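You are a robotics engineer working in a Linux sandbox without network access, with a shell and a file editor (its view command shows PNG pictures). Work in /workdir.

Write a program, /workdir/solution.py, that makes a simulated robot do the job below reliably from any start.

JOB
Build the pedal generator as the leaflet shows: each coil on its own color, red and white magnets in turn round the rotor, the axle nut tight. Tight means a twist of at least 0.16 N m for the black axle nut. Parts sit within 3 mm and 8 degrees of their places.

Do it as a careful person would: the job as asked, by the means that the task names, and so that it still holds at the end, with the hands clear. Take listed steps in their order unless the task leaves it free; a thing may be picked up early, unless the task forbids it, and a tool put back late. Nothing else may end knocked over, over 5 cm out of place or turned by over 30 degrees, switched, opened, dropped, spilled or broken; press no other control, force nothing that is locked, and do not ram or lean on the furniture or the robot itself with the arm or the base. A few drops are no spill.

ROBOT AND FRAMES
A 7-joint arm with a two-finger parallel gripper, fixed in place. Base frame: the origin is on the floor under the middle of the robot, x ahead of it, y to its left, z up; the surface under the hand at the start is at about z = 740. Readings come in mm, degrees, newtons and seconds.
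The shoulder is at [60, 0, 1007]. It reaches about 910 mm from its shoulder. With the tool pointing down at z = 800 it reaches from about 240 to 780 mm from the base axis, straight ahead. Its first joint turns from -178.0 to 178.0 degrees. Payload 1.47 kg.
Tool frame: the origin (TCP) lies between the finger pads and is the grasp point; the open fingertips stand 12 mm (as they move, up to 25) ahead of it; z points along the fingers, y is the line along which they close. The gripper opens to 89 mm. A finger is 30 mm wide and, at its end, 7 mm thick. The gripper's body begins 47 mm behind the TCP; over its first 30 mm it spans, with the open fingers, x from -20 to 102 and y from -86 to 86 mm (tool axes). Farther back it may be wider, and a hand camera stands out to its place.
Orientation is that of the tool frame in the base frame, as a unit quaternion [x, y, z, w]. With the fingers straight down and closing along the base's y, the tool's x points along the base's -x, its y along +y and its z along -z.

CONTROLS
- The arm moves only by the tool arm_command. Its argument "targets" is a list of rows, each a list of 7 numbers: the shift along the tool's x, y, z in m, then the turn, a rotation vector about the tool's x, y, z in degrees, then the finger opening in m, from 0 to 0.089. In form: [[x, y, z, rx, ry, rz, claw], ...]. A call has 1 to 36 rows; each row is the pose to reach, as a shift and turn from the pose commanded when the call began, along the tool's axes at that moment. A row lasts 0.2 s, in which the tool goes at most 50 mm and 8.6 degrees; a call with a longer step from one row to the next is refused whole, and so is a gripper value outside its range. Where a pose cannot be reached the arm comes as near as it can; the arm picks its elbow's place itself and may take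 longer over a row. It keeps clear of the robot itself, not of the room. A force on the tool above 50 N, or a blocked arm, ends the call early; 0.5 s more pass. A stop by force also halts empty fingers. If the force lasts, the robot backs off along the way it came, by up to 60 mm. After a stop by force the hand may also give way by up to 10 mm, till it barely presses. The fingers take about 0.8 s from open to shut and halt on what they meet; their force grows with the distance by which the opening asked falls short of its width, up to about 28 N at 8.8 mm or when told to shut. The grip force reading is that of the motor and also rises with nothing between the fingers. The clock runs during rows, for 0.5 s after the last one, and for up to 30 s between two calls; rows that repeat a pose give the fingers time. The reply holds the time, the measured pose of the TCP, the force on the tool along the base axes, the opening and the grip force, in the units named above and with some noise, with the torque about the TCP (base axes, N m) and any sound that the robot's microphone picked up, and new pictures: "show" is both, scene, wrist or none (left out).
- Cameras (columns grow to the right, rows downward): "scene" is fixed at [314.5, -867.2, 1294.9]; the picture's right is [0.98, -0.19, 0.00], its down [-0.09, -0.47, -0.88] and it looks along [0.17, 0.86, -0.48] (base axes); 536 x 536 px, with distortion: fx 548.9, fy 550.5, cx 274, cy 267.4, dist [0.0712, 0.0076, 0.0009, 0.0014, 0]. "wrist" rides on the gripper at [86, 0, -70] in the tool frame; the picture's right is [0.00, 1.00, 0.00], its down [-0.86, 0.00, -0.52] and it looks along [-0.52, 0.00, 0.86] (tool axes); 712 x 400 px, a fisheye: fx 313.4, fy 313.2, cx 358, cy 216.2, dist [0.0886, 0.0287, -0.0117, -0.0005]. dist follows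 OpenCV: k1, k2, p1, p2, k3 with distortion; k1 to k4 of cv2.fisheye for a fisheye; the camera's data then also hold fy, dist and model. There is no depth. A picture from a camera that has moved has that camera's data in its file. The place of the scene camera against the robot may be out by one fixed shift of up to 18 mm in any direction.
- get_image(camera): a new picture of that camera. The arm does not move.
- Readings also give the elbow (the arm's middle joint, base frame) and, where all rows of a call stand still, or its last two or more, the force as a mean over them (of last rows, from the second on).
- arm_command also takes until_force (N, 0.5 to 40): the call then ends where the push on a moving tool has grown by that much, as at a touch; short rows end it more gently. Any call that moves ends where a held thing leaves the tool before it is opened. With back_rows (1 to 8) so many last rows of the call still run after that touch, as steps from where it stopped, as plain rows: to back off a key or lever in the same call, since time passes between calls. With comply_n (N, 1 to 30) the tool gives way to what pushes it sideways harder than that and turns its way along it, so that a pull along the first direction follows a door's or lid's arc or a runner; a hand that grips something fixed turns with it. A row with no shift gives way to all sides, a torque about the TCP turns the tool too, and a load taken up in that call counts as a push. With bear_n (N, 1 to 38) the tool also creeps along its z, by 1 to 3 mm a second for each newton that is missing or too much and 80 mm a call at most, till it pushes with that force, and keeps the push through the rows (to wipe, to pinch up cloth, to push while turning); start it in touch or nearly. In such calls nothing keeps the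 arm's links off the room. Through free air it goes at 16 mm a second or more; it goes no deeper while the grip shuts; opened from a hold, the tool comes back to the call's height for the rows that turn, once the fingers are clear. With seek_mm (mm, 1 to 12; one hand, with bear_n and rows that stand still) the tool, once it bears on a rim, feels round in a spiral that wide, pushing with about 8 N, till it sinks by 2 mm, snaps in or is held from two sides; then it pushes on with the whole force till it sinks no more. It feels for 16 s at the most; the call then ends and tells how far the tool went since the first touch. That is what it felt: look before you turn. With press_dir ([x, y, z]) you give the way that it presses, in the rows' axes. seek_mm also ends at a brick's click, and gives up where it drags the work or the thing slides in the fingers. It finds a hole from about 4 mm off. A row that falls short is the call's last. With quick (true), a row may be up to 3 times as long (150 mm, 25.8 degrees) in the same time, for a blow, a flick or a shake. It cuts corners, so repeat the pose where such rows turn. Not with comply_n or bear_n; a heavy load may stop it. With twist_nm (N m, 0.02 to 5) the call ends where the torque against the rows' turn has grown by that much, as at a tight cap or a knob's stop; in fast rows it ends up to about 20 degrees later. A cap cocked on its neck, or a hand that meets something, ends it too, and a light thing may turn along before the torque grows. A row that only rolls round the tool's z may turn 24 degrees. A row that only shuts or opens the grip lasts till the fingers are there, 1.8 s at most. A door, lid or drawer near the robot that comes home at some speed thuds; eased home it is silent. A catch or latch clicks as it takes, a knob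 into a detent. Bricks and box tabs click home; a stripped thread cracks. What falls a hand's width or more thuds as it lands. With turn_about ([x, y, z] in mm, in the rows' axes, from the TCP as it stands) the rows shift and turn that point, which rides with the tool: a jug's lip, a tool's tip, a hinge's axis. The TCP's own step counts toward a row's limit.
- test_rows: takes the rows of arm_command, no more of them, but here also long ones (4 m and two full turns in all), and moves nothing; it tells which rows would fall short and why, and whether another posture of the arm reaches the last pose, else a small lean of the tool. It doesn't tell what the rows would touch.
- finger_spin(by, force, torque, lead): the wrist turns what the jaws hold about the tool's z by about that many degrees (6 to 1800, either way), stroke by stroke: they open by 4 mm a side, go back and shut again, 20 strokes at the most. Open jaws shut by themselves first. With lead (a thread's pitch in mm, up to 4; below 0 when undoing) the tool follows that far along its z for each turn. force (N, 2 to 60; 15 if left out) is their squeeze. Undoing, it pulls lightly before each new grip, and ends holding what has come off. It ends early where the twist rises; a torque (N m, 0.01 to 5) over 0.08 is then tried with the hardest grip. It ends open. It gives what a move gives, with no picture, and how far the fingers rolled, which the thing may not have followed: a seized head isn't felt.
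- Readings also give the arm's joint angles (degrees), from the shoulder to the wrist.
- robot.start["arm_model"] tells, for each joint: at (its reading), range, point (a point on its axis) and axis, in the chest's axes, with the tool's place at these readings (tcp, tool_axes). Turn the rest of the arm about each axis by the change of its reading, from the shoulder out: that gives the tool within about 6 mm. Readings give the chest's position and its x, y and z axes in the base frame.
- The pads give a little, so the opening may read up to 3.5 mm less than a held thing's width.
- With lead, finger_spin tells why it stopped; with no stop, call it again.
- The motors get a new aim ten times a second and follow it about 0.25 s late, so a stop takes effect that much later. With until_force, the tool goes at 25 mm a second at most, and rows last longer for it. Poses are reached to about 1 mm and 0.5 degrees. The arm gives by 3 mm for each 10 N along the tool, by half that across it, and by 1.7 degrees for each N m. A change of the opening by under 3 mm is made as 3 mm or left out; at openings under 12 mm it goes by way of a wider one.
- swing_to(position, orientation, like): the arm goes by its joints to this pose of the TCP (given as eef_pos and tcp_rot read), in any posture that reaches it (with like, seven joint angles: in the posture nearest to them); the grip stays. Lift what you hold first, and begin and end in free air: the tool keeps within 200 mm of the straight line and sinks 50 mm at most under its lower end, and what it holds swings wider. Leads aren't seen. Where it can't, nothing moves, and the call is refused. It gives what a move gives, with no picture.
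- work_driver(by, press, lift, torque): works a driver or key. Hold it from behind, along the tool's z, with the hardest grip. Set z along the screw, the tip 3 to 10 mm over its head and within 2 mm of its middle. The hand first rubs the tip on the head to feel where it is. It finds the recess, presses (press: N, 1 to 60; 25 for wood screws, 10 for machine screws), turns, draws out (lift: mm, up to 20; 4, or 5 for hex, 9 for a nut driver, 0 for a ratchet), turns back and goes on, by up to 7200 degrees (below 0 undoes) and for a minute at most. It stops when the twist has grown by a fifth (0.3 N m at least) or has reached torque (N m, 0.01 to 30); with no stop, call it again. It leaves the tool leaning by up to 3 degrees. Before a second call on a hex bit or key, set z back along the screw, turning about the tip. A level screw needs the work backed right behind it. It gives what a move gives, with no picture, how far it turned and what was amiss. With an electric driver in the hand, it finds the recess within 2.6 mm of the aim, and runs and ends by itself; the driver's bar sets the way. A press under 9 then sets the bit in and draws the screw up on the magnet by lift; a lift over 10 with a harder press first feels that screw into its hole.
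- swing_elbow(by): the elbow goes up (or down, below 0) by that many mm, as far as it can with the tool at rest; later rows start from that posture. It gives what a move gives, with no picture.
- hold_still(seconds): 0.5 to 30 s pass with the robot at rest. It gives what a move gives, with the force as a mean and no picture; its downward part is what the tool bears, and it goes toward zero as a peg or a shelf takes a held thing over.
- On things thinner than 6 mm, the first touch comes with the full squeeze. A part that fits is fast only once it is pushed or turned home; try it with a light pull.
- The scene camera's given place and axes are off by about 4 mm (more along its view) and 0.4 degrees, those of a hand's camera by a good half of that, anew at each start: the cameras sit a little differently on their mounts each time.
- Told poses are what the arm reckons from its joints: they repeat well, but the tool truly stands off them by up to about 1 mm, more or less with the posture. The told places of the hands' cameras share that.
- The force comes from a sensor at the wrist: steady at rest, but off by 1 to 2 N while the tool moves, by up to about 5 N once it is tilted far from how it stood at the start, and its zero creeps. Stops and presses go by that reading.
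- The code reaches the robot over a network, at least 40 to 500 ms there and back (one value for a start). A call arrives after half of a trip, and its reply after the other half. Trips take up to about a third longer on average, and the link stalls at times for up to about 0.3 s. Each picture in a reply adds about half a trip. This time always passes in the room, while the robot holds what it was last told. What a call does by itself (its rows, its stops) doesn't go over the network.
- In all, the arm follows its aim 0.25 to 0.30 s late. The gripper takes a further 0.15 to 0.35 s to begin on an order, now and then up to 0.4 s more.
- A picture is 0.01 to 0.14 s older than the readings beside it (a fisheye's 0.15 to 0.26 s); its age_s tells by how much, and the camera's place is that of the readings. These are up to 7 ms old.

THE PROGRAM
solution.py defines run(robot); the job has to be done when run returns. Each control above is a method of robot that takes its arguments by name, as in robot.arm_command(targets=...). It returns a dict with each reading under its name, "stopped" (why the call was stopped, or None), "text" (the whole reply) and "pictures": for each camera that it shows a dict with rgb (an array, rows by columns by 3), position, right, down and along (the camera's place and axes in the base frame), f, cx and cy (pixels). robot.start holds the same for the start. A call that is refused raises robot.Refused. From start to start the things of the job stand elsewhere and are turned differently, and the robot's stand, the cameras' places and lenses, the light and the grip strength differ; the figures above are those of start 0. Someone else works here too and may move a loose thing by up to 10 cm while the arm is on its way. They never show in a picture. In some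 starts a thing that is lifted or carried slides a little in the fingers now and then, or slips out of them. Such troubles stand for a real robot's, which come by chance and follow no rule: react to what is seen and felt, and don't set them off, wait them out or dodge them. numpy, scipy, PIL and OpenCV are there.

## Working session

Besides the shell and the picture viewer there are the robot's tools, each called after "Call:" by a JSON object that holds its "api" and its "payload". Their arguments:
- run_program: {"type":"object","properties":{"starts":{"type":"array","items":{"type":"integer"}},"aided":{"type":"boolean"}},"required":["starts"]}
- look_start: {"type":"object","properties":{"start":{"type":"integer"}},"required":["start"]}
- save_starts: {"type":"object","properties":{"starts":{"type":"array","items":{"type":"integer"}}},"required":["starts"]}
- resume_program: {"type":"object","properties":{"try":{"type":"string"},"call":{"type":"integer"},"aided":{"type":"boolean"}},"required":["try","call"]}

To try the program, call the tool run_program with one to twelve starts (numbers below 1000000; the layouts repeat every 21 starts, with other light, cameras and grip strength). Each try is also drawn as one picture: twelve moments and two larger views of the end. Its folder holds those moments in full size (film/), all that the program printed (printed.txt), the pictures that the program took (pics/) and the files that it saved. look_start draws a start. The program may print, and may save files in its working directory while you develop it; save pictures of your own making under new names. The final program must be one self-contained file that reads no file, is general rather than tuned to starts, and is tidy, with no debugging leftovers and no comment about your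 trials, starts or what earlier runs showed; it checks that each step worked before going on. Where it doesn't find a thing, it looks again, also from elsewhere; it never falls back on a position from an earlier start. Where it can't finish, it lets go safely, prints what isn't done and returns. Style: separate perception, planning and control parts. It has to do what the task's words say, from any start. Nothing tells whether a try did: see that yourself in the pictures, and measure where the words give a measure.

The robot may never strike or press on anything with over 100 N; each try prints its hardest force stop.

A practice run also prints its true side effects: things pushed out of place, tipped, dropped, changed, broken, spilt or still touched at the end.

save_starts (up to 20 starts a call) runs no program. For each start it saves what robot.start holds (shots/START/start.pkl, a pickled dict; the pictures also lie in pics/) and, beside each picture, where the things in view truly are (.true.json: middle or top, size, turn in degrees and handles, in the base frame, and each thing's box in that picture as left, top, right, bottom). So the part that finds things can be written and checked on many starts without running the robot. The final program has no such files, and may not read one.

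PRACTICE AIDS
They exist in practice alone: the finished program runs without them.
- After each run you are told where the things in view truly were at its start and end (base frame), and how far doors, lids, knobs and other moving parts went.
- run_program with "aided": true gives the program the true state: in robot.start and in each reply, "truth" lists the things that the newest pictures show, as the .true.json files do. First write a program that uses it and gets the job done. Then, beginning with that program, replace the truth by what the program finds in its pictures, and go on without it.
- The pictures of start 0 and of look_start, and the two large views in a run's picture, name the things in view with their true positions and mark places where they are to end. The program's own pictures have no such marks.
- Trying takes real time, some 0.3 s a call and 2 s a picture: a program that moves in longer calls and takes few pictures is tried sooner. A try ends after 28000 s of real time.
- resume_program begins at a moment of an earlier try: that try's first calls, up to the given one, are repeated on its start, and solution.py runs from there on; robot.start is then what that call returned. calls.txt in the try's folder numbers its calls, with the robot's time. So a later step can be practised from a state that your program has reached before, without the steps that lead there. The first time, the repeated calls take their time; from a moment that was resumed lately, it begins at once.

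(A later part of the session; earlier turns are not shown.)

```bash
cd /workdir; ls runs/040_start47/pics | wc -l; ls runs/040_start47/pics | head -5; ls runs/040_start47/pics | grep png | tr '\n' ' '
cat > dev/sheet.py <<'E'
import sys,glob,cv2,numpy as np
run=sys.argv[1]; fs=sorted(glob.glob(f'/workdir/runs/{run}/pics/*wrist.png'))
a,b=(int(sys.argv[2]),int(sys.argv[3])) if len(sys.argv)>3 else (0,len(fs))
ims=[]
for f in fs[a:b]:
    im=cv2.imread(f)[0:300,156:556]; im=cv2.resize(im,(200,150),interpolation=cv2.INTER_AREA)
    cv2.putText(im,f.split('/')[-1][:3],(2,12),0,0.45,(0,255,255),1); ims.append(im)
n=8
while len(ims)%n: ims.append(np.zeros_like(ims[0]))
cv2.imwrite('/workdir/dev/sheet.png',np.vstack([np.hstack(ims[i:i+n]) for i in range(0,len(ims),n)]))
E
python3 dev/sheet.py 040_start47 10 106
```

```text
182
000_scene.json
000_scene.png
000_wrist.json
000_wrist.png
001_wrist.json
000_scene.png 000_wrist.png 001_wrist.png 002_wrist.png 004_wrist.png 005_wrist.png 006_wrist.png 008_wrist.png 009_wrist.png 010_wrist.png 012_wrist.png 016_wrist.png 022_wrist.png 028_wrist.png 029_wrist.png 034_wrist.png 041_wrist.png 043_wrist.png 049_wrist.png 055_wrist.png 058_wrist.png 063_wrist.png 068_wrist.png 069_wrist.png 074_wrist.png 080_wrist.png 083_wrist.png 088_wrist.png 094_wrist.png 096_wrist.png 101_wrist.png 107_wrist.png 109_wrist.png 114_wrist.png 120_wrist.png 121_wrist.png 126_wrist.png 132_wrist.png 134_wrist.png 138_wrist.png 140_wrist.png 145_wrist.png 146_wrist.png 151_wrist.png 152_wrist.png 158_wrist.png 159_wrist.png 164_wrist.png 165_wrist.png 170_wrist.png 171_wrist.png 176_wrist.png 177_wrist.png 183_wrist.png 184_wrist.png 185_wrist.png 186_wrist.png 191_wrist.png 192_wrist.png 197_wrist.png 198_wrist.png 203_wrist.png 204_wrist.png 209_wrist.png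 210_wrist.png 215_wrist.png 216_wrist.png 221_wrist.png 223_wrist.png 227_wrist.png 228_wrist.png 233_wrist.png 235_wrist.png 239_wrist.png 243_wrist.png 244_wrist.png 249_wrist.png 250_wrist.png 257_wrist.png 260_wrist.png 264_wrist.png 265_wrist.png 273_wrist.png 274_wrist.png 281_wrist.png 282_wrist.png 287_wrist.png 292_wrist.png 294_wrist.png 298_wrist.png 314_wrist.png 
```

View /workdir/dev/sheet.png

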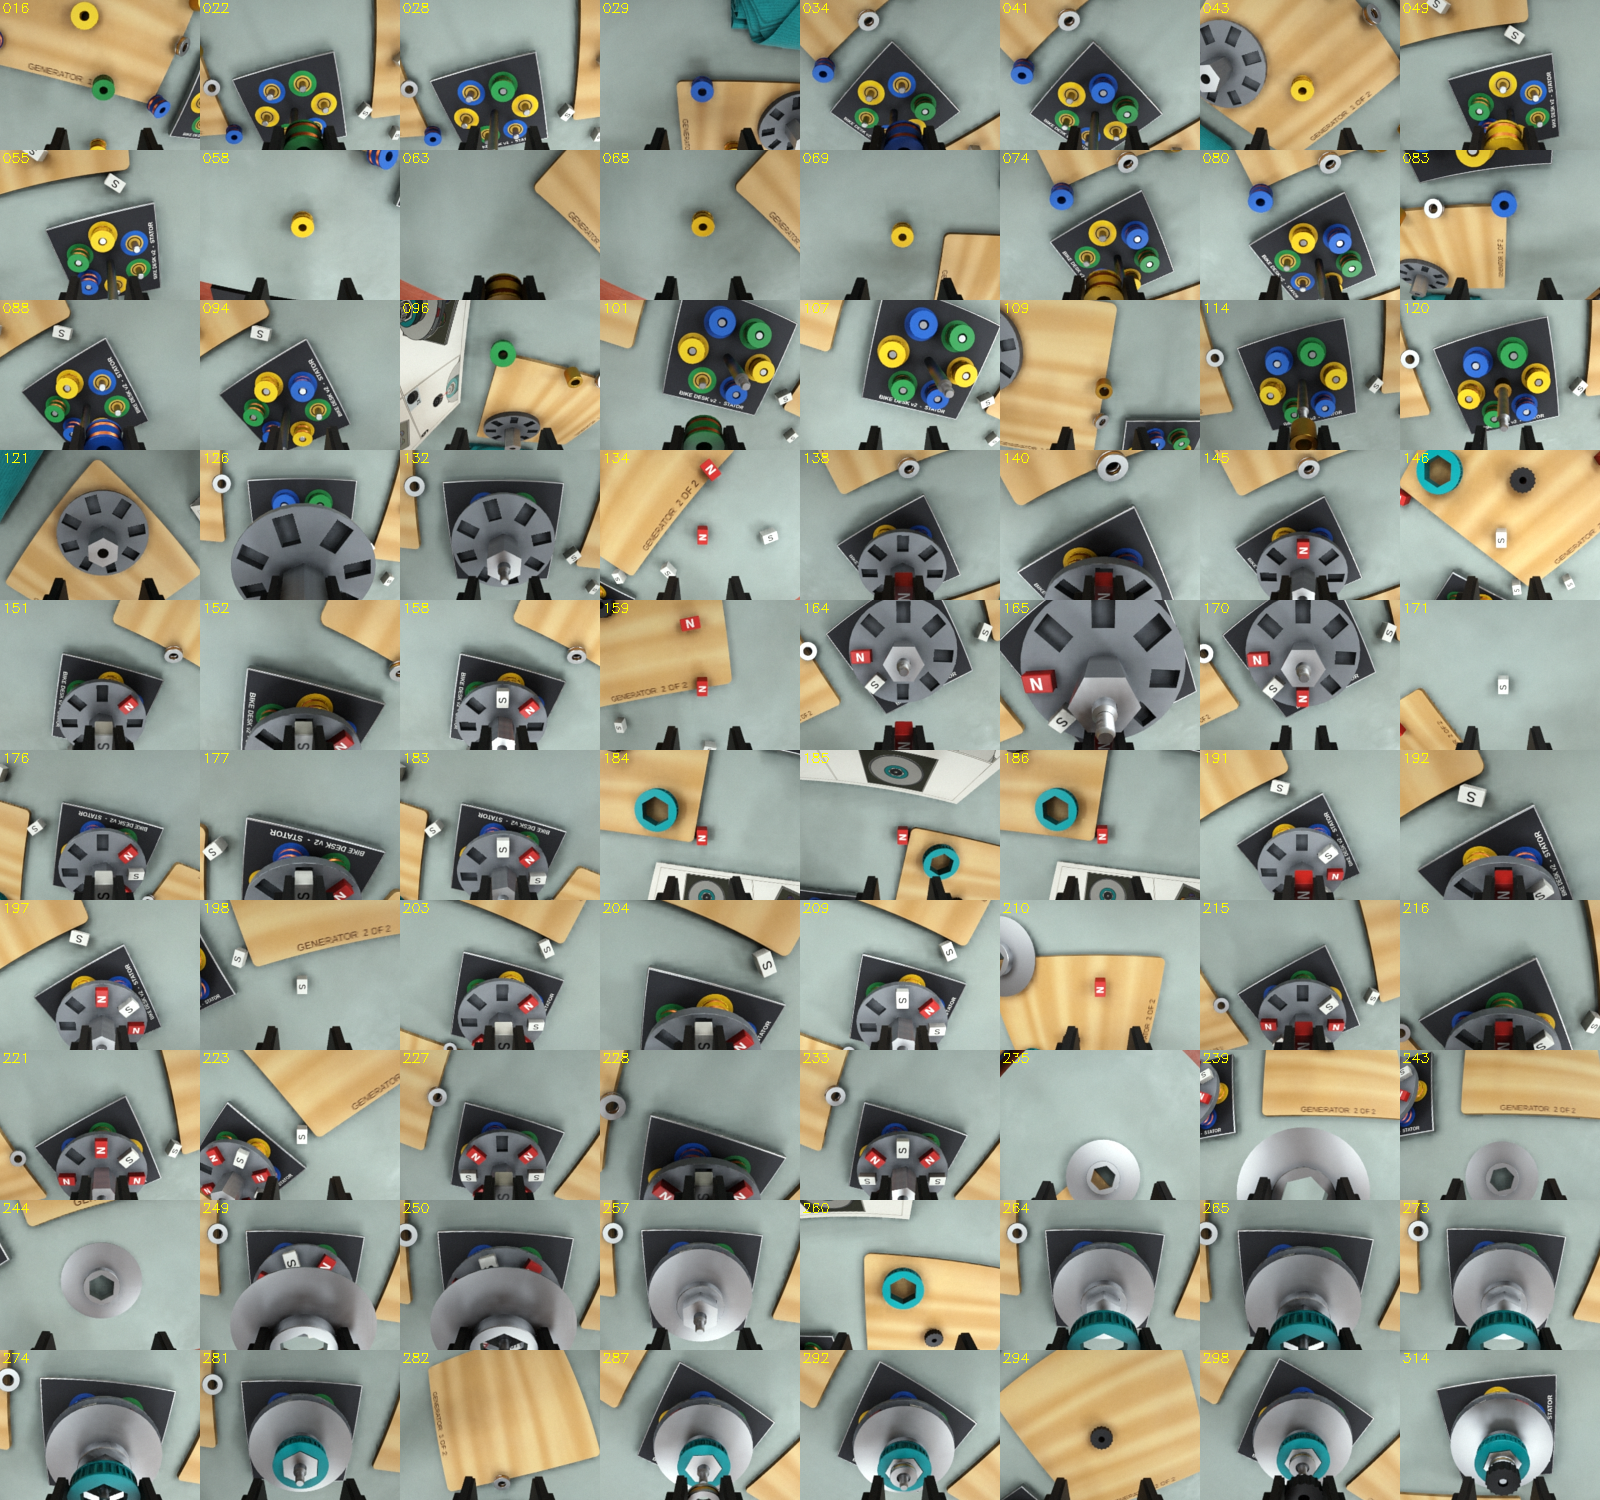

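Call:
{"api": "run_program", "payload": {"starts": [48,49,51,52]}}

```text
start 48: the program ran to its end; ended at 780 s after 304 calls; force stops 0; side effects: none; picture: runs/041_start48/film.png
truly, at the start (base frame, mm): stator plate middle [550.0, -165.0, 794.0], turned -90.0 degrees; yellow coil middle [585.0, -51.0, 755.0], turned 145.0 degrees; green coil middle [681.0, -35.0, 758.0], turned 97.0 degrees; blue coil middle [551.0, 85.0, 758.0], turned 13.0 degrees; yellow coil middle [434.0, -10.0, 750.0], turned 68.0 degrees; green coil middle [454.0, 76.0, 755.0], turned -124.0 degrees; blue coil middle [499.0, 218.0, 755.0], turned 83.0 degrees; brass axle sleeve middle [746.0, 11.0, 751.0], turned 89.0 degrees; magnet rotor middle [695.0, 139.0, 774.0], turned -74.0 degrees; north magnet middle [609.0, -343.0, 756.0], turned -142.0 degrees; south magnet middle [534.0, -555.0, 748.0], turned 95.0 degrees; north magnet middle [553.0, -499.0, 756.0], turned -90.0 degrees; south magnet middle [513.0, -336.0, 756.0], turned 107.0 degrees; north magnet middle [401.0, -386.0, 748.0], turned -175.0 degrees; south magnet middle [478.0, -322.0, 756.0], turned 59.0 degrees; north magnet middle [466.0, -374.0, 756.0], turned -49.0 degrees
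truly, at the end (base frame, mm): stator plate middle [550.0, -165.0, 794.0], turned -90.0 degrees; yellow coil middle [550.0, -212.0, 763.0], turned -12.0 degrees; blue coil middle [511.0, -188.0, 763.0], turned -37.0 degrees; magnet rotor middle [550.0, -165.0, 800.0], turned -87.0 degrees; north magnet middle [553.0, -211.0, 786.0], turned -87.0 degrees; south magnet middle [519.0, -199.0, 786.0], turned 47.0 degrees; steel keeper disc middle [551.0, -165.0, 802.0], turned 93.0 degrees; teal drive pulley middle [551.0, -165.0, 817.0], turned -27.0 degrees; thrust bearing middle [550.0, -165.0, 830.0], turned -59.0 degrees; black axle nut middle [550.0, -165.0, 843.0], turned 70.0 degrees; magnet kit board middle [595.0, -415.0, 744.0], turned -90.0 degrees; coil kit board middle [595.0, 85.0, 744.0], turned -90.0 degrees; pedal generator leaflet middle [861.0, -181.0, 873.0], turned -89.0 degrees
Trying again: the fingers have not closed on the blue coil as they should.
The generator is built, and its nut is tight.

start 49: the program ran to its end; ended at 709 s after 276 calls; force stops 0; side effects: none; picture: runs/041_start49/film.png
truly, at the start (base frame, mm): stator plate middle [583.0, -76.0, 794.0], turned 158.0 degrees; yellow coil middle [640.0, 64.0, 758.0], turned -97.0 degrees; green coil middle [610.0, 249.0, 758.0], turned 17.0 degrees; blue coil middle [529.0, 142.0, 758.0], turned 27.0 degrees; yellow coil middle [343.0, 99.0, 750.0], turned 128.0 degrees; green coil middle [418.0, 102.0, 750.0], turned 52.0 degrees; blue coil middle [504.0, 259.0, 758.0], turned -89.0 degrees; brass axle sleeve middle [485.0, 36.0, 751.0], turned 4.0 degrees; magnet rotor middle [714.0, 254.0, 774.0], turned -83.0 degrees; north magnet middle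 [622.0, -314.0, 756.0], turned -73.0 degrees; south magnet middle [602.0, -359.0, 756.0], turned -134.0 degrees; north magnet middle [553.0, -399.0, 756.0], turned -90.0 degrees; south magnet middle [587.0, -411.0, 756.0], turned 150.0 degrees; north magnet middle [479.0, -403.0, 756.0], turned 123.0 degrees; south magnet middle [478.0, -248.0, 756.0], turned -176.0 degrees; north magnet middle [412.0, -284.0, 748.0], turned -59.0 degrees
truly, at the end (base frame, mm): stator plate middle [583.0, -76.0, 794.0], turned 158.0 degrees; yellow coil middle [626.0, -93.0, 763.0], turned -110.0 degrees; blue coil middle [590.0, -121.0, 763.0], turned -29.0 degrees; yellow coil middle [541.0, -58.0, 763.0], turned 104.0 degrees; green coil middle [547.0, -105.0, 763.0], turned -23.0 degrees; magnet rotor middle [583.0, -76.0, 800.0], turned -108.0 degrees; north magnet middle [568.0, -120.0, 786.0], turned -108.0 degrees; north magnet middle [539.0, -62.0, 786.0], turned -18.0 degrees; south magnet middle [604.0, -117.0, 786.0], turned 117.0 degrees; south magnet middle [542.0, -97.0, 786.0], turned 27.0 degrees; steel keeper disc middle [583.0, -77.0, 802.0], turned 132.0 degrees; teal drive pulley middle [582.0, -76.0, 817.0], turned 12.0 degrees; thrust bearing middle [583.0, -76.0, 830.0], turned 154.0 degrees; black axle nut middle [583.0, -76.0, 843.0], turned -23.0 degrees; pedal generator leaflet middle [859.0, -80.0, 873.0], turned -88.0 degrees; magnet kit board middle [595.0, -315.0, 744.0], turned -90.0 degrees
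The generator is built, and its nut is tight.

start 51: the program did not end by itself; ended at 601 s after 269 calls; force stops 0; side effects: none; picture: runs/041_start51/film.png
truly, at the start (base frame, mm): stator plate middle [532.0, -47.0, 794.0], turned -94.0 degrees; yellow coil middle [698.0, 130.0, 758.0], turned -35.0 degrees; green coil middle [550.0, 231.0, 758.0], turned -10.0 degrees; blue coil middle [731.0, 49.0, 754.0], turned 127.0 degrees; yellow coil middle [454.0, 113.0, 755.0], turned 119.0 degrees; green coil middle [453.0, 173.0, 754.0], turned -79.0 degrees; blue coil middle [501.0, 260.0, 758.0], turned -90.0 degrees; brass axle sleeve middle [582.0, 309.0, 759.0], turned -61.0 degrees; magnet rotor middle [723.0, 254.0, 774.0], turned 46.0 degrees; north magnet middle [566.0, -172.0, 748.0], turned 139.0 degrees; south magnet middle [561.0, -332.0, 756.0], turned 109.0 degrees; north magnet middle [543.0, -455.0, 747.0], turned 151.0 degrees; south magnet middle [551.0, -245.0, 756.0], turned -177.0 degrees; north magnet middle [479.0, -293.0, 756.0], turned 135.0 degrees; south magnet middle [501.0, -231.0, 756.0], turned -90.0 degrees; north magnet middle [392.0, -297.0, 748.0], turned -62.0 degrees
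truly, at the end (base frame, mm): stator plate middle [532.0, -47.0, 794.0], turned -94.0 degrees; yellow coil middle [530.0, -93.0, 763.0], turned -54.0 degrees; green coil middle [571.0, -72.0, 763.0], turned -50.0 degrees; blue coil middle [491.0, -68.0, 763.0], turned 150.0 degrees; green coil middle [493.0, -21.0, 763.0], turned -155.0 degrees; magnet rotor middle [532.0, -48.0, 800.0], turned 10.0 degrees; north magnet middle [524.0, -2.0, 786.0], turned -80.0 degrees; south magnet middle [559.0, -10.0, 786.0], turned -125.0 degrees; north magnet middle [540.0, -93.0, 786.0], turned 100.0 degrees; south magnet middle [495.0, -21.0, 786.0], turned 143.0 degrees; north magnet middle [487.0, -55.0, 786.0], turned 10.0 degrees; south magnet middle [505.0, -85.0, 786.0], turned -126.0 degrees; north magnet middle [578.0, -39.0, 786.0], turned 10.0 degrees; south magnet middle [309.0, -343.0, 748.0], turned 129.0 degrees; steel keeper disc middle [652.0, -437.0, 755.0], turned 81.0 degrees; teal drive pulley middle [713.0, -238.0, 756.0], turned 54.0 degrees
Trying again: the blue coil has slipped out of the fingers.
Trying again: the blue coil has slipped out of the fingers.
Trying again: the blue coil has slipped out of the fingers.
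Trying again: the blue coil has slipped out of the fingers.
Trying again: the red magnet has slipped out of the fingers.

start 52: the program ran to its end; ended at 882 s after 324 calls; force stops 0; side effects: none; picture: runs/041_start52/film.png
truly, at the start (base frame, mm): stator plate middle [542.0, -73.0, 794.0], turned -88.0 degrees; yellow coil middle [555.0, 185.0, 758.0], turned -90.0 degrees; green coil middle [656.0, 142.0, 758.0], turned 2.0 degrees; blue coil middle [630.0, 273.0, 758.0], turned 43.0 degrees; yellow coil middle [371.0, 129.0, 750.0], turned -163.0 degrees; green coil middle [426.0, 140.0, 750.0], turned -7.0 degrees; blue coil middle [501.0, 260.0, 758.0], turned -90.0 degrees; brass axle sleeve middle [452.0, 50.0, 751.0], turned -86.0 degrees; magnet rotor middle [741.0, 273.0, 772.0], turned -96.0 degrees; north magnet middle [566.0, -225.0, 756.0], turned -143.0 degrees; south magnet middle [627.0, -212.0, 756.0], turned -158.0 degrees; north magnet middle [706.0, -268.0, 756.0], turned 169.0 degrees; south magnet middle [493.0, -204.0, 753.0], turned -47.0 degrees; north magnet middle [508.0, -357.0, 756.0], turned 80.0 degrees; south magnet middle [364.0, -237.0, 748.0], turned -22.0 degrees; north magnet middle [351.0, -358.0, 748.0], turned -126.0 degrees
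truly, at the end (base frame, mm): stator plate middle [542.0, -73.0, 794.0], turned -88.0 degrees; yellow coil middle [544.0, -120.0, 763.0], turned 124.0 degrees; green coil middle [502.0, -51.0, 763.0], turned 38.0 degrees; blue coil middle [504.0, -97.0, 763.0], turned 179.0 degrees; magnet rotor middle [542.0, -73.0, 800.0], turned -151.0 degrees; north magnet middle [502.0, -96.0, 786.0], turned -152.0 degrees; south magnet middle [529.0, -118.0, 786.0], turned 73.0 degrees; steel keeper disc middle [543.0, -73.0, 802.0], turned -151.0 degrees; teal drive pulley middle [542.0, -74.0, 817.0], turned 149.0 degrees; thrust bearing middle [542.0, -73.0, 830.0], turned 126.0 degrees; black axle nut middle [542.0, -73.0, 843.0], turned 130.0 degrees; coil kit board middle [595.0, 185.0, 744.0], turned -90.0 degrees; magnet kit board middle [611.0, -330.0, 744.0], turned -85.0 degrees; pedal generator leaflet middle [865.0, -65.0, 873.0], turned -90.0 degrees
Trying again: the red magnet isn't seen in its place.
The generator is built, and its nut is tight.
```

```bash
cd /workdir/runs; ls -la --time-style=full-iso 041_start51 041_start52 041_start48 041_start49; cat 041_start51/printed.txt; tail -8 041_start51/calls.txt; ls -la --time-style=full-iso 041_start51/pics | tail -6; free -m; cat /sys/fs/cgroup/memory.max /sys/fs/cgroup/memory.peak /sys/fs/cgroup/memory.events 2>/dev/null; dmesg 2>/dev/null | tail
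```

```text
041_start48:
total 1296
drwxr-xr-x  4 agent agent    4096 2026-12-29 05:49:36.313520098 +0000 .
drwxr-xr-x 62 agent agent    4096 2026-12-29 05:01:42.301649167 +0000 ..
-rw-r--r--  1 agent agent    7145 1970-01-01 00:00:00.000000000 +0000 calls.txt
drwxr-xr-x  2 agent agent    4096 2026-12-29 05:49:36.261520100 +0000 film
-rw-r--r--  1 agent agent 1186705 1970-01-01 00:00:00.000000000 +0000 film.png
drwxr-xr-x  2 agent agent   12288 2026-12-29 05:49:00.137689173 +0000 pics
-rw-r--r--  1 agent agent     121 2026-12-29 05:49:00.337521714 +0000 printed.txt
-rw-r--r--  1 agent agent  101285 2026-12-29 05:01:42.309649166 +0000 solution.py

041_start49:
total 1308
drwxr-xr-x  4 agent agent    4096 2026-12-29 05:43:29.261536582 +0000 .
drwxr-xr-x 62 agent agent    4096 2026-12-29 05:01:42.301649167 +0000 ..
-rw-r--r--  1 agent agent    6476 1970-01-01 00:00:00.000000000 +0000 calls.txt
drwxr-xr-x  2 agent agent    4096 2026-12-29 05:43:29.221536584 +0000 film
-rw-r--r--  1 agent agent 1197496 1970-01-01 00:00:00.000000000 +0000 film.png
drwxr-xr-x  2 agent agent   12288 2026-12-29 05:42:38.737786357 +0000 pics
-rw-r--r--  1 agent agent      46 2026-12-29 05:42:38.969538841 +0000 printed.txt
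-rw-r--r--  1 agent agent  101285 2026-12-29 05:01:42.011550171 +0000 solution.py

041_start51:
total 1336
drwxr-xr-x  4 agent agent    4096 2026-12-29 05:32:15.541566838 +0000 .
drwxr-xr-x 62 agent agent    4096 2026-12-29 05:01:42.301649167 +0000 ..
-rw-r--r--  1 agent agent    6304 1970-01-01 00:00:00.000000000 +0000 calls.txt
drwxr-xr-x  2 agent agent    4096 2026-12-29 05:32:15.449566842 +0000 film
-rw-r--r--  1 agent agent 1226233 1970-01-01 00:00:00.000000000 +0000 film.png
drwxr-xr-x  2 agent agent   12288 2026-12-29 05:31:18.158072317 +0000 pics
-rw-r--r--  1 agent agent     301 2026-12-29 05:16:26.441609461 +0000 printed.txt
-rw-r--r--  1 agent agent  101285 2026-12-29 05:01:41.848958944 +0000 solution.py

041_start52:
total 1364
drwxr-xr-x  4 agent agent    4096 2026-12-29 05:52:43.057511712 +0000 .
drwxr-xr-x 62 agent agent    4096 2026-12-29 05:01:42.301649167 +0000 ..
-rw-r--r--  1 agent agent    7627 1970-01-01 00:00:00.000000000 +0000 calls.txt
drwxr-xr-x  2 agent agent    4096 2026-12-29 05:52:43.001511714 +0000 film
-rw-r--r--  1 agent agent 1254871 1970-01-01 00:00:00.000000000 +0000 film.png
drwxr-xr-x  2 agent agent   12288 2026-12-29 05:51:16.862674455 +0000 pics
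-rw-r--r--  1 agent agent     100 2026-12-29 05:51:17.033515575 +0000 printed.txt
-rw-r--r--  1 agent agent  101285 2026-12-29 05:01:42.237573467 +0000 solution.py
Trying again: the blue coil has slipped out of the fingers.
Trying again: the blue coil has slipped out of the fingers.
Trying again: the blue coil has slipped out of the fingers.
Trying again: the blue coil has slipped out of the fingers.
Trying again: the red magnet has slipped out of the fingers.
262 586.2 s arm_command
263 588.3 s arm_command
264 589.8 s arm_command
265 591.7 s arm_command
266 594.4 s arm_command
267 595.9 s arm_command
268 597.4 s arm_command
269 600.5 s arm_command
-rw-r--r-- 1 agent agent    276 1970-01-01 00:00:00.000000000 +0000 307_wrist.json
-rw-r--r-- 1 agent agent 335976 1970-01-01 00:00:00.000000000 +0000 307_wrist.png
-rw-r--r-- 1 agent agent    276 1970-01-01 00:00:00.000000000 +0000 312_wrist.json
-rw-r--r-- 1 agent agent 348013 1970-01-01 00:00:00.000000000 +0000 312_wrist.png
-rw-r--r-- 1 agent agent    274 1970-01-01 00:00:00.000000000 +0000 313_wrist.json
-rw-r--r-- 1 agent agent 340411 1970-01-01 00:00:00.000000000 +0000 313_wrist.png
               total        used        free      shared  buff/cache   available
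Mem:            3984         290        3739          13         157        3694
Swap:              0           0           0
```

View /workdir/runs/041_start51/film.png

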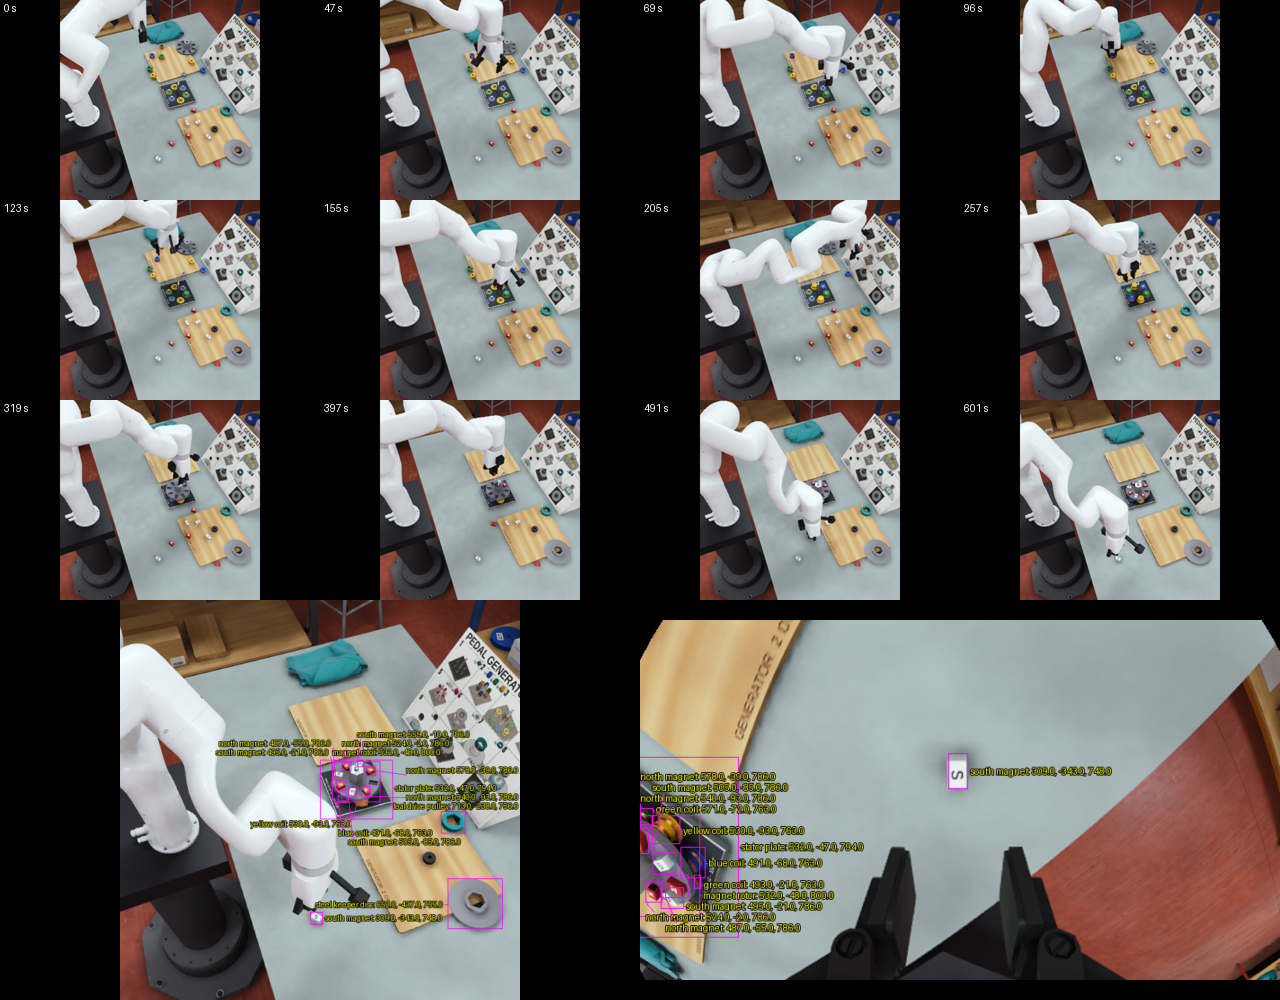

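```bash
cd /workdir; python3 dev/sheet.py 041_start51 10 74
```

```text
(no output)
```

View /workdir/dev/sheet.png

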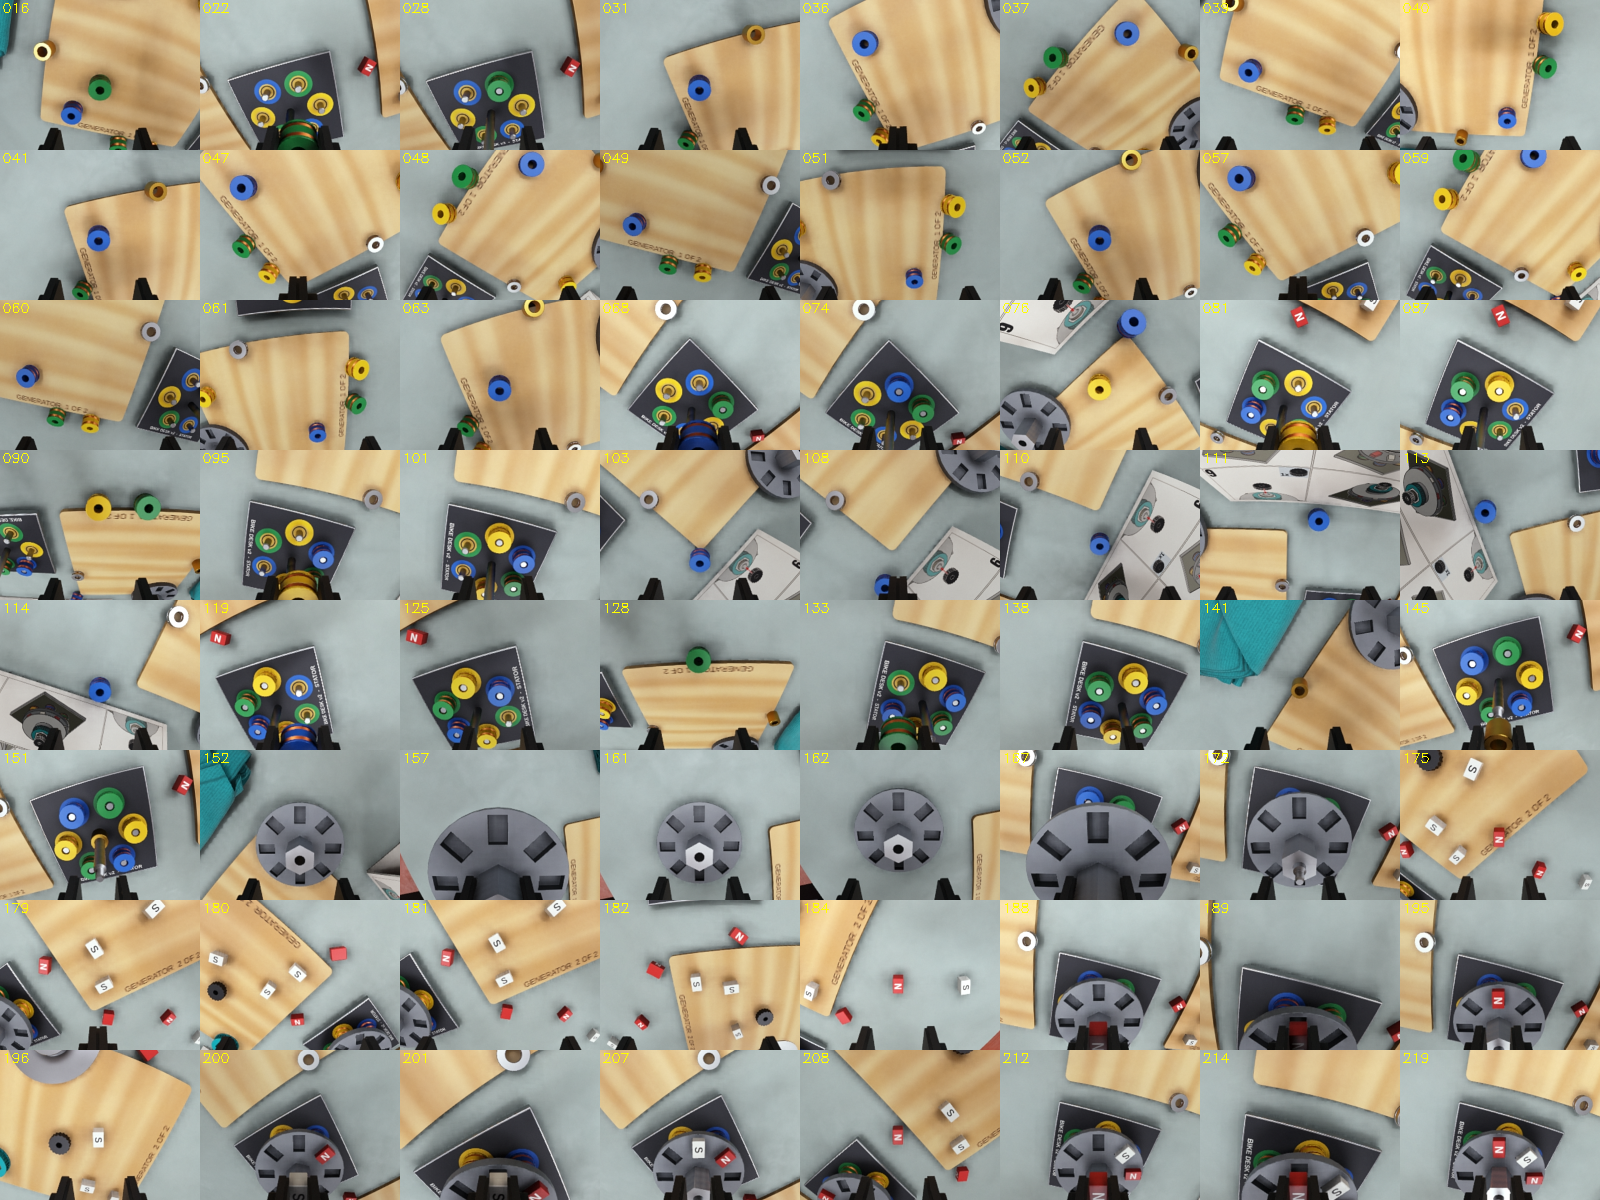

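```bash
cd /workdir; python3 - <<'E'
import cv2,numpy as np
ims=[cv2.imread(f'runs/041_start{s}/film.png') for s in (48,49,52)]
cv2.imwrite('dev/three.png',np.vstack([np.hstack([cv2.resize(i[:600],(853,400),interpolation=cv2.INTER_AREA),i[600:,100:]]) for i in ims]))
E
cat dev/t23.py; cat dev/hook.py; cat dev/data.py; ls runs/*/log.pkl
```

```text
from lg import *
# survey regression on the logged full runs
for run in sys.argv[1:]:
    L=pickle.load(open('log37.pkl' if run=='037' else glob.glob(f'/workdir/runs/{run}*/log.pkl')[0],'rb')); s=list(L['snaps'].values())[0]
    b=Builder(type('R',(),dict(start=L['start']))); restore(b,s,L['pics']); sc=b.scene; old=sc.parts; sc.parts=[]; t0=time.time()
    sc.find_parts(sc.views[-9:],*WORKSPACE); out=''
    for p in old:
        q=min(sc.of_kind(p.kind),key=lambda q:np.linalg.norm(q.centre-p.centre),default=None)
        if q is None: out+=' MISSING '+p.kind.name
        elif np.linalg.norm(q.centre-p.centre)>1 or abs(q.tilt-p.tilt)>3: out+=' %s %s t%.0f>%.0f'%(p.kind.name,q.centre-p.centre,p.tilt,q.tilt)
    print(run,'%.0fs'%(time.time()-t0),out,flush=True)
# ---- dev harness
import pickle, time, traceback, os
np.set_printoptions(suppress=True, precision=2, linewidth=200)
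class Spy:
    def __init__(self, robot): self.r, self.start, self.n, self.t, self.truths = robot, robot.start, 0, 0, {}
    def __getattr__(self, name):
        if name == 'Refused': return self.r.Refused
        def call(**k):
            r = getattr(self.r, name)(**k); self.n += 1; self.t = r.get('time_s', getattr(self, 't', 0))
            if r.get('stopped') and r['stopped'][15:45] not in SEEN: SEEN.add(r['stopped'][15:45]); note('STOP:', r['stopped'])
            if r.get('pictures') and r.get('truth'): self.truths[self.n] = r['truth']
            return r
        return call
SPY = None; SEEN = set()
LOG = []
def note(*a):
    line = ' '.join(map(str, ['%d %.0f' % (getattr(SPY, 'n', 0), getattr(SPY, 't', 0)), *[np.round(x, 2) if isinstance(x, np.ndarray) or (isinstance(x, list) and x and isinstance(x[0], float)) else x for x in a]]))
    LOG.append(line)
    if os.environ.get('V'): _print(line)
_print = print
def print(*a, **k):
    if SPY is not None: note('!!', *a); _print(LOG[-1][:200])
    else: _print(*a, **k)
KINDS = {k.name: k for k in (STATOR, *LOOSE_KINDS)}
def snap(b):
    sc = b.scene; P = lambda p: p and (p.kind.name, p.pose.copy(), p.since, p.base and p.base.kind.name)
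    return dict(n=SPY.n if SPY else 0, stator=P(sc.stator), parts=[P(p) for p in sc.parts], held=P(b.held), grip=b.grip and (b.grip.tool, b.grip.width, b.grip.cost), solids=[[(s.pose, s.half) for s in l] for l in (sc.boards, sc.fixtures)],
                edge=sc.table_edge, corr=sc.correction, nviews=len(sc.views), claw=b.arm.claw)
def restore(b, s, pics):
    sc = b.scene; P = lambda p: p and Part(KINDS[p[0]], *p[1:])
    sc.stator, sc.parts, b.held, b.grip = P(s['stator']), [P(p) for p in s['parts']], P(s['held']), s.get('grip') and Grip(*s['grip'])
    for p in sc.parts:
        if p.base is True: p.base = 'stator' if p.kind in (*COILS.values(), SLEEVE, ROTOR) else 'rotor'
        p.base = (sc.stator if p.base == 'stator' else sc.of_kind(ROTOR)[0]) if p.base else None
    sc.boards, sc.fixtures = [[Solid(*x) for x in l] for l in s['solids']]; sc.table_edge, sc.correction, b.arm.claw = s['edge'], s['corr'], s['claw']
    sc.views = []; b.first_grip = b.grip
    for p in pics[:s['nviews']]: sc.add(View(*p))
_init = View.__init__
def _keep(self, *a): self.raw = a; _init(self, *a)
View.__init__ = _keep
_fih = Builder.fit_in_hand
HANDS = []
def _fih2(self, view):
    before = self.arm.pose @ invert(self.grip.tool); _fih(self, view); T = self.arm.reading.get('truth'); true = None
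    if T and self.held:
        c = self.held.centre; t = min(T, key=lambda t: np.linalg.norm(np.array(t['centre']) - c)); true = (np.array(t['centre']), t.get('tilt'))
        R = self.arm.pose[:3, :3]; note('    truth-before', (true[0] - Part(self.held.kind, before).centre) @ R, 'truth-fit', (true[0] - c) @ R, t['name'], t.get('tilt'), '%.0f' % self.held.tilt)
    if self.held: HANDS.append((len(self.scene.views) - 1, self.held.kind.name, before, self.held.pose.copy(), true))
Builder.fit_in_hand = _fih2
def dev_run(robot, body, resume=None):
    global SPY
    SPY = Spy(robot); snaps = {}; L = None
    if resume:
        L = pickle.load(open(resume[0], 'rb')); SPY.start = dict(L['start'], **{k: v for k, v in robot.start.items() if k != 'arm_model'})
    b = Builder(SPY)
    if resume: restore(b, L['snaps'][resume[1]], L['pics']); SPY.n = L['snaps'][resume[1]]['n']; b.extra = L['extra']
    def mark(tag): snaps[tag] = snap(b); note('==', tag)
    try: body(b, mark)
    except Exception: print('CRASH'); LOG.append(traceback.format_exc()); _print(traceback.format_exc(limit=-3))
    open('notes.txt', 'w').write('\n'.join(LOG) + '\n')
    pickle.dump(dict(start={k: v for k, v in SPY.start.items() if k != 'pictures'}, snaps=snaps, pics=[v.raw for v in b.scene.views], hands=HANDS, truths=SPY.truths, extra=getattr(b, 'extra', None)), open('log.pkl', 'wb'))
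import pickle,glob,sys,time
for f in ('geo','shp','cat','vw','see','arm','plan','ctl','job','hook'): exec(compile(open(f'/workdir/dev/{f}.py').read(),f'/workdir/dev/{f}.py','exec'))
np.set_printoptions(suppress=True,precision=2,linewidth=170)
def toolpose(r): return frame(r['eef_pos'],Rotation.from_quat(r['tcp_rot']).as_matrix())
RUNS={int(p.split('start')[1].split('/')[0]):p for p in sorted(glob.glob('/workdir/runs/00[67]_*/log.pkl'))}
def survey(s):
    L=pickle.load(open(RUNS[s],'rb')); T={}
    for r,p in L:
        for t in r['truth']: T[(t['name'],tuple(t['centre']))]=t
    return [View(p,toolpose(r),r['gripper_width']) for r,p in L],list(T.values())
runs/005_start0/log.pkl
runs/006_start12/log.pkl
runs/006_start7/log.pkl
runs/007_start22/log.pkl
runs/007_start23/log.pkl
runs/007_start24/log.pkl
runs/007_start25/log.pkl
runs/007_start26/log.pkl
runs/007_start27/log.pkl
runs/007_start29/log.pkl
runs/007_start30/log.pkl
runs/007_start31/log.pkl
runs/007_start32/log.pkl
runs/008_start31/log.pkl
runs/009_start31/log.pkl
runs/010_start31/log.pkl
runs/011_start31/log.pkl
runs/012_start31/log.pkl
runs/013_start31/log.pkl
runs/014_start31/log.pkl
runs/015_start31/log.pkl
runs/016_start31/log.pkl
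runs/017_start31/log.pkl
runs/018_start31/log.pkl
runs/019_start31/log.pkl
runs/020_start33/log.pkl
runs/021_start33/log.pkl
runs/022_start34/log.pkl
runs/023_start35/log.pkl
runs/023_start36/log.pkl
runs/023_start37/log.pkl
runs/023_start38/log.pkl
runs/023_start39/log.pkl
runs/023_start40/log.pkl
runs/023_start41/log.pkl
runs/023_start42/log.pkl
runs/024_start36/log.pkl
runs/025_start31/log.pkl
runs/026_start31/log.pkl
runs/027_start31/log.pkl
runs/028_start31/log.pkl
runs/029_start36/log.pkl
runs/030_start57/log.pkl
runs/031_start54/log.pkl
runs/032_start54/log.pkl
runs/033_start54/log.pkl
runs/035_start59/log.pkl
runs/036_start60/log.pkl
runs/037_start50/log.pkl
runs/038_start50/log.pkl
```

View /workdir/dev/three.png

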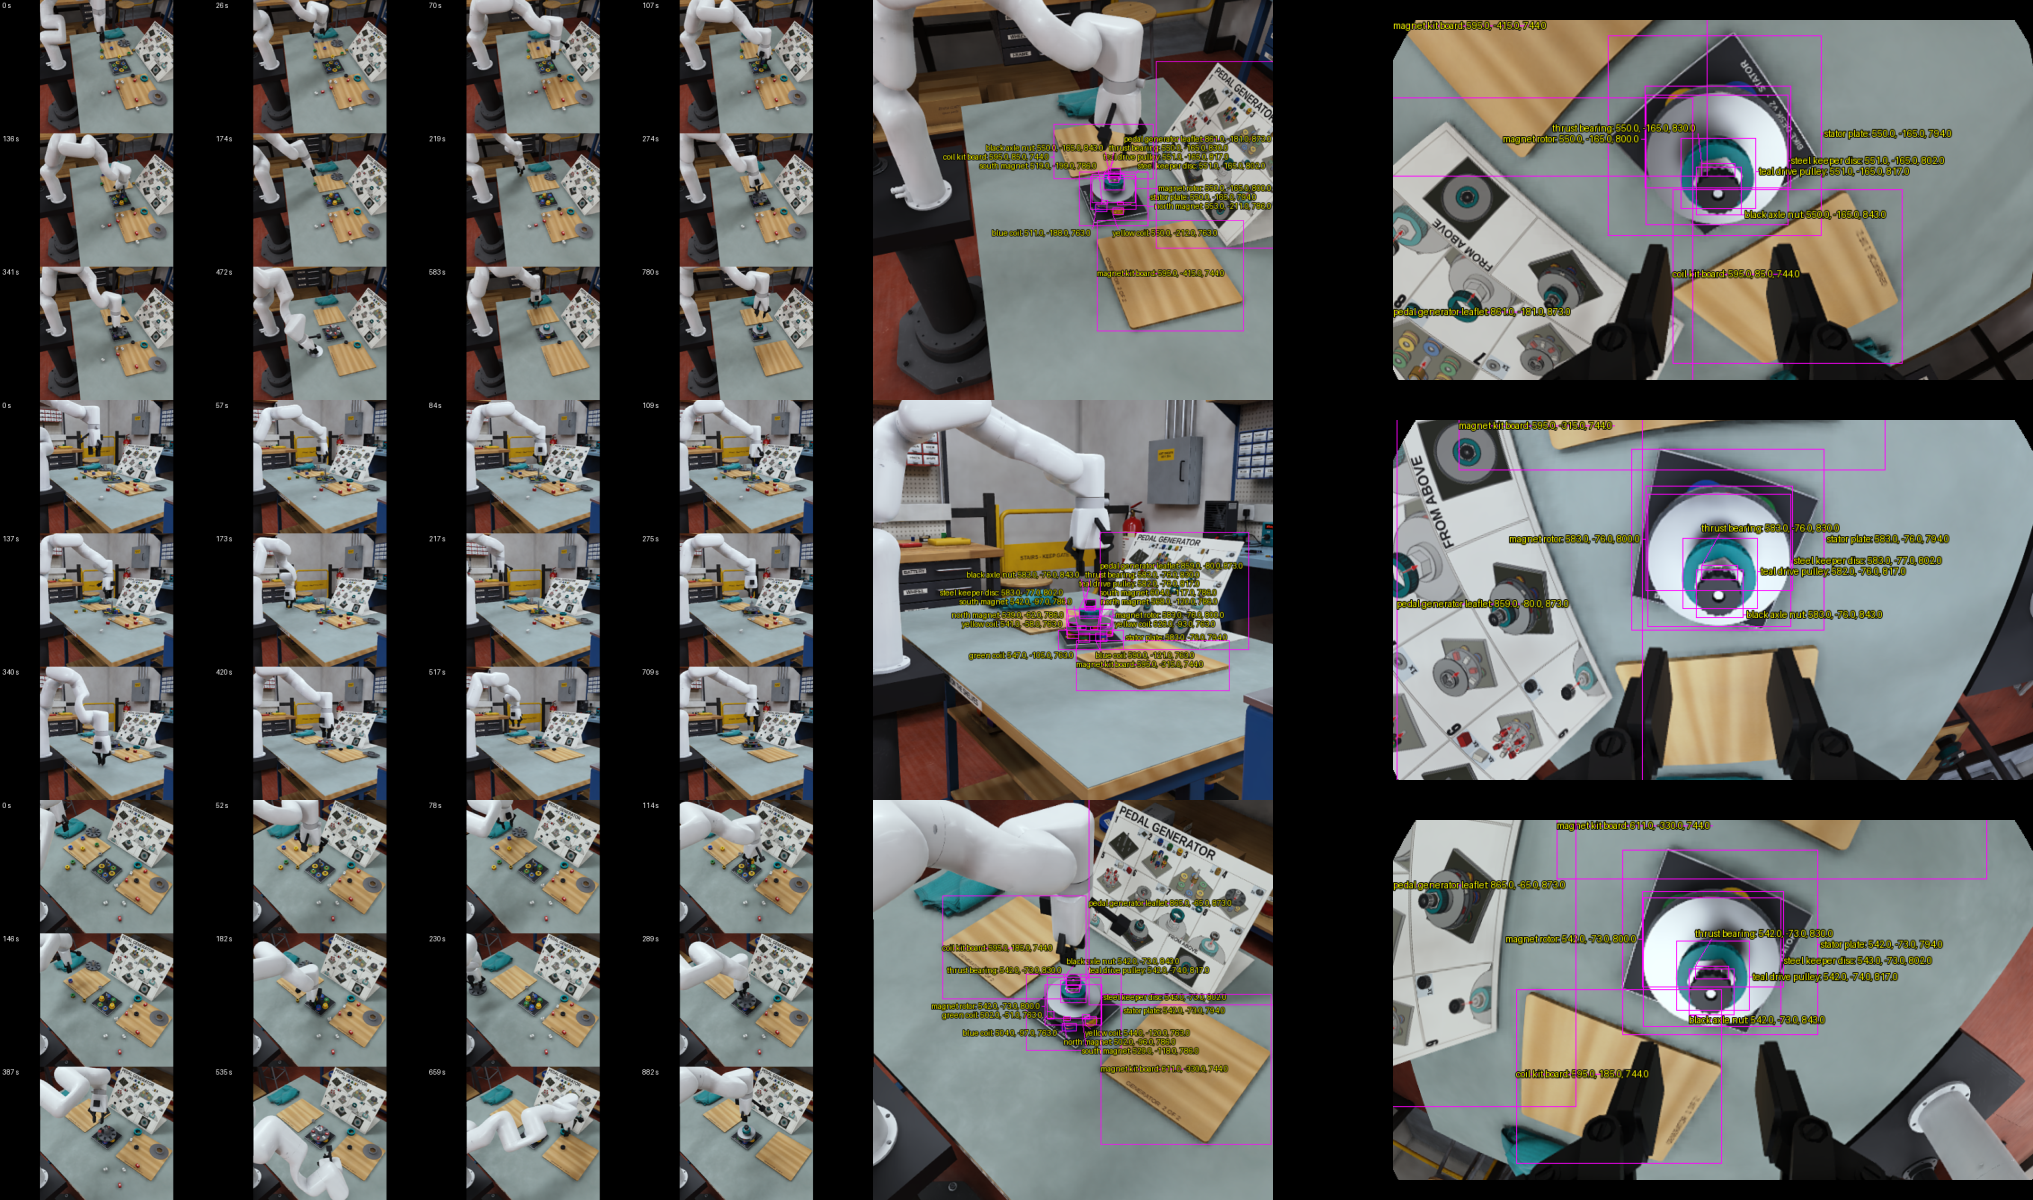

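```bash
cd /workdir; python3 dev/sheet.py 041_start52 30 118; ls runs/041_start52/film; ls shots | tr '\n' ' '; grep -h -A12 '"magnet kit board"' shots/10/pics/*scene*.true.json shots/31/pics/*scene*.true.json 2>/dev/null | tr -d ' \n' | cut -c1-400
```

```text
00_0s.png
01_52s.png
02_78s.png
03_114s.png
04_146s.png
05_182s.png
06_230s.png
07_289s.png
08_387s.png
09_535s.png
10_659s.png
11_882s.png
0 1 10 11 12 13 14 15 16 17 18 19 2 20 21 22 23 3 4 42 5 6 7 8 9 
```

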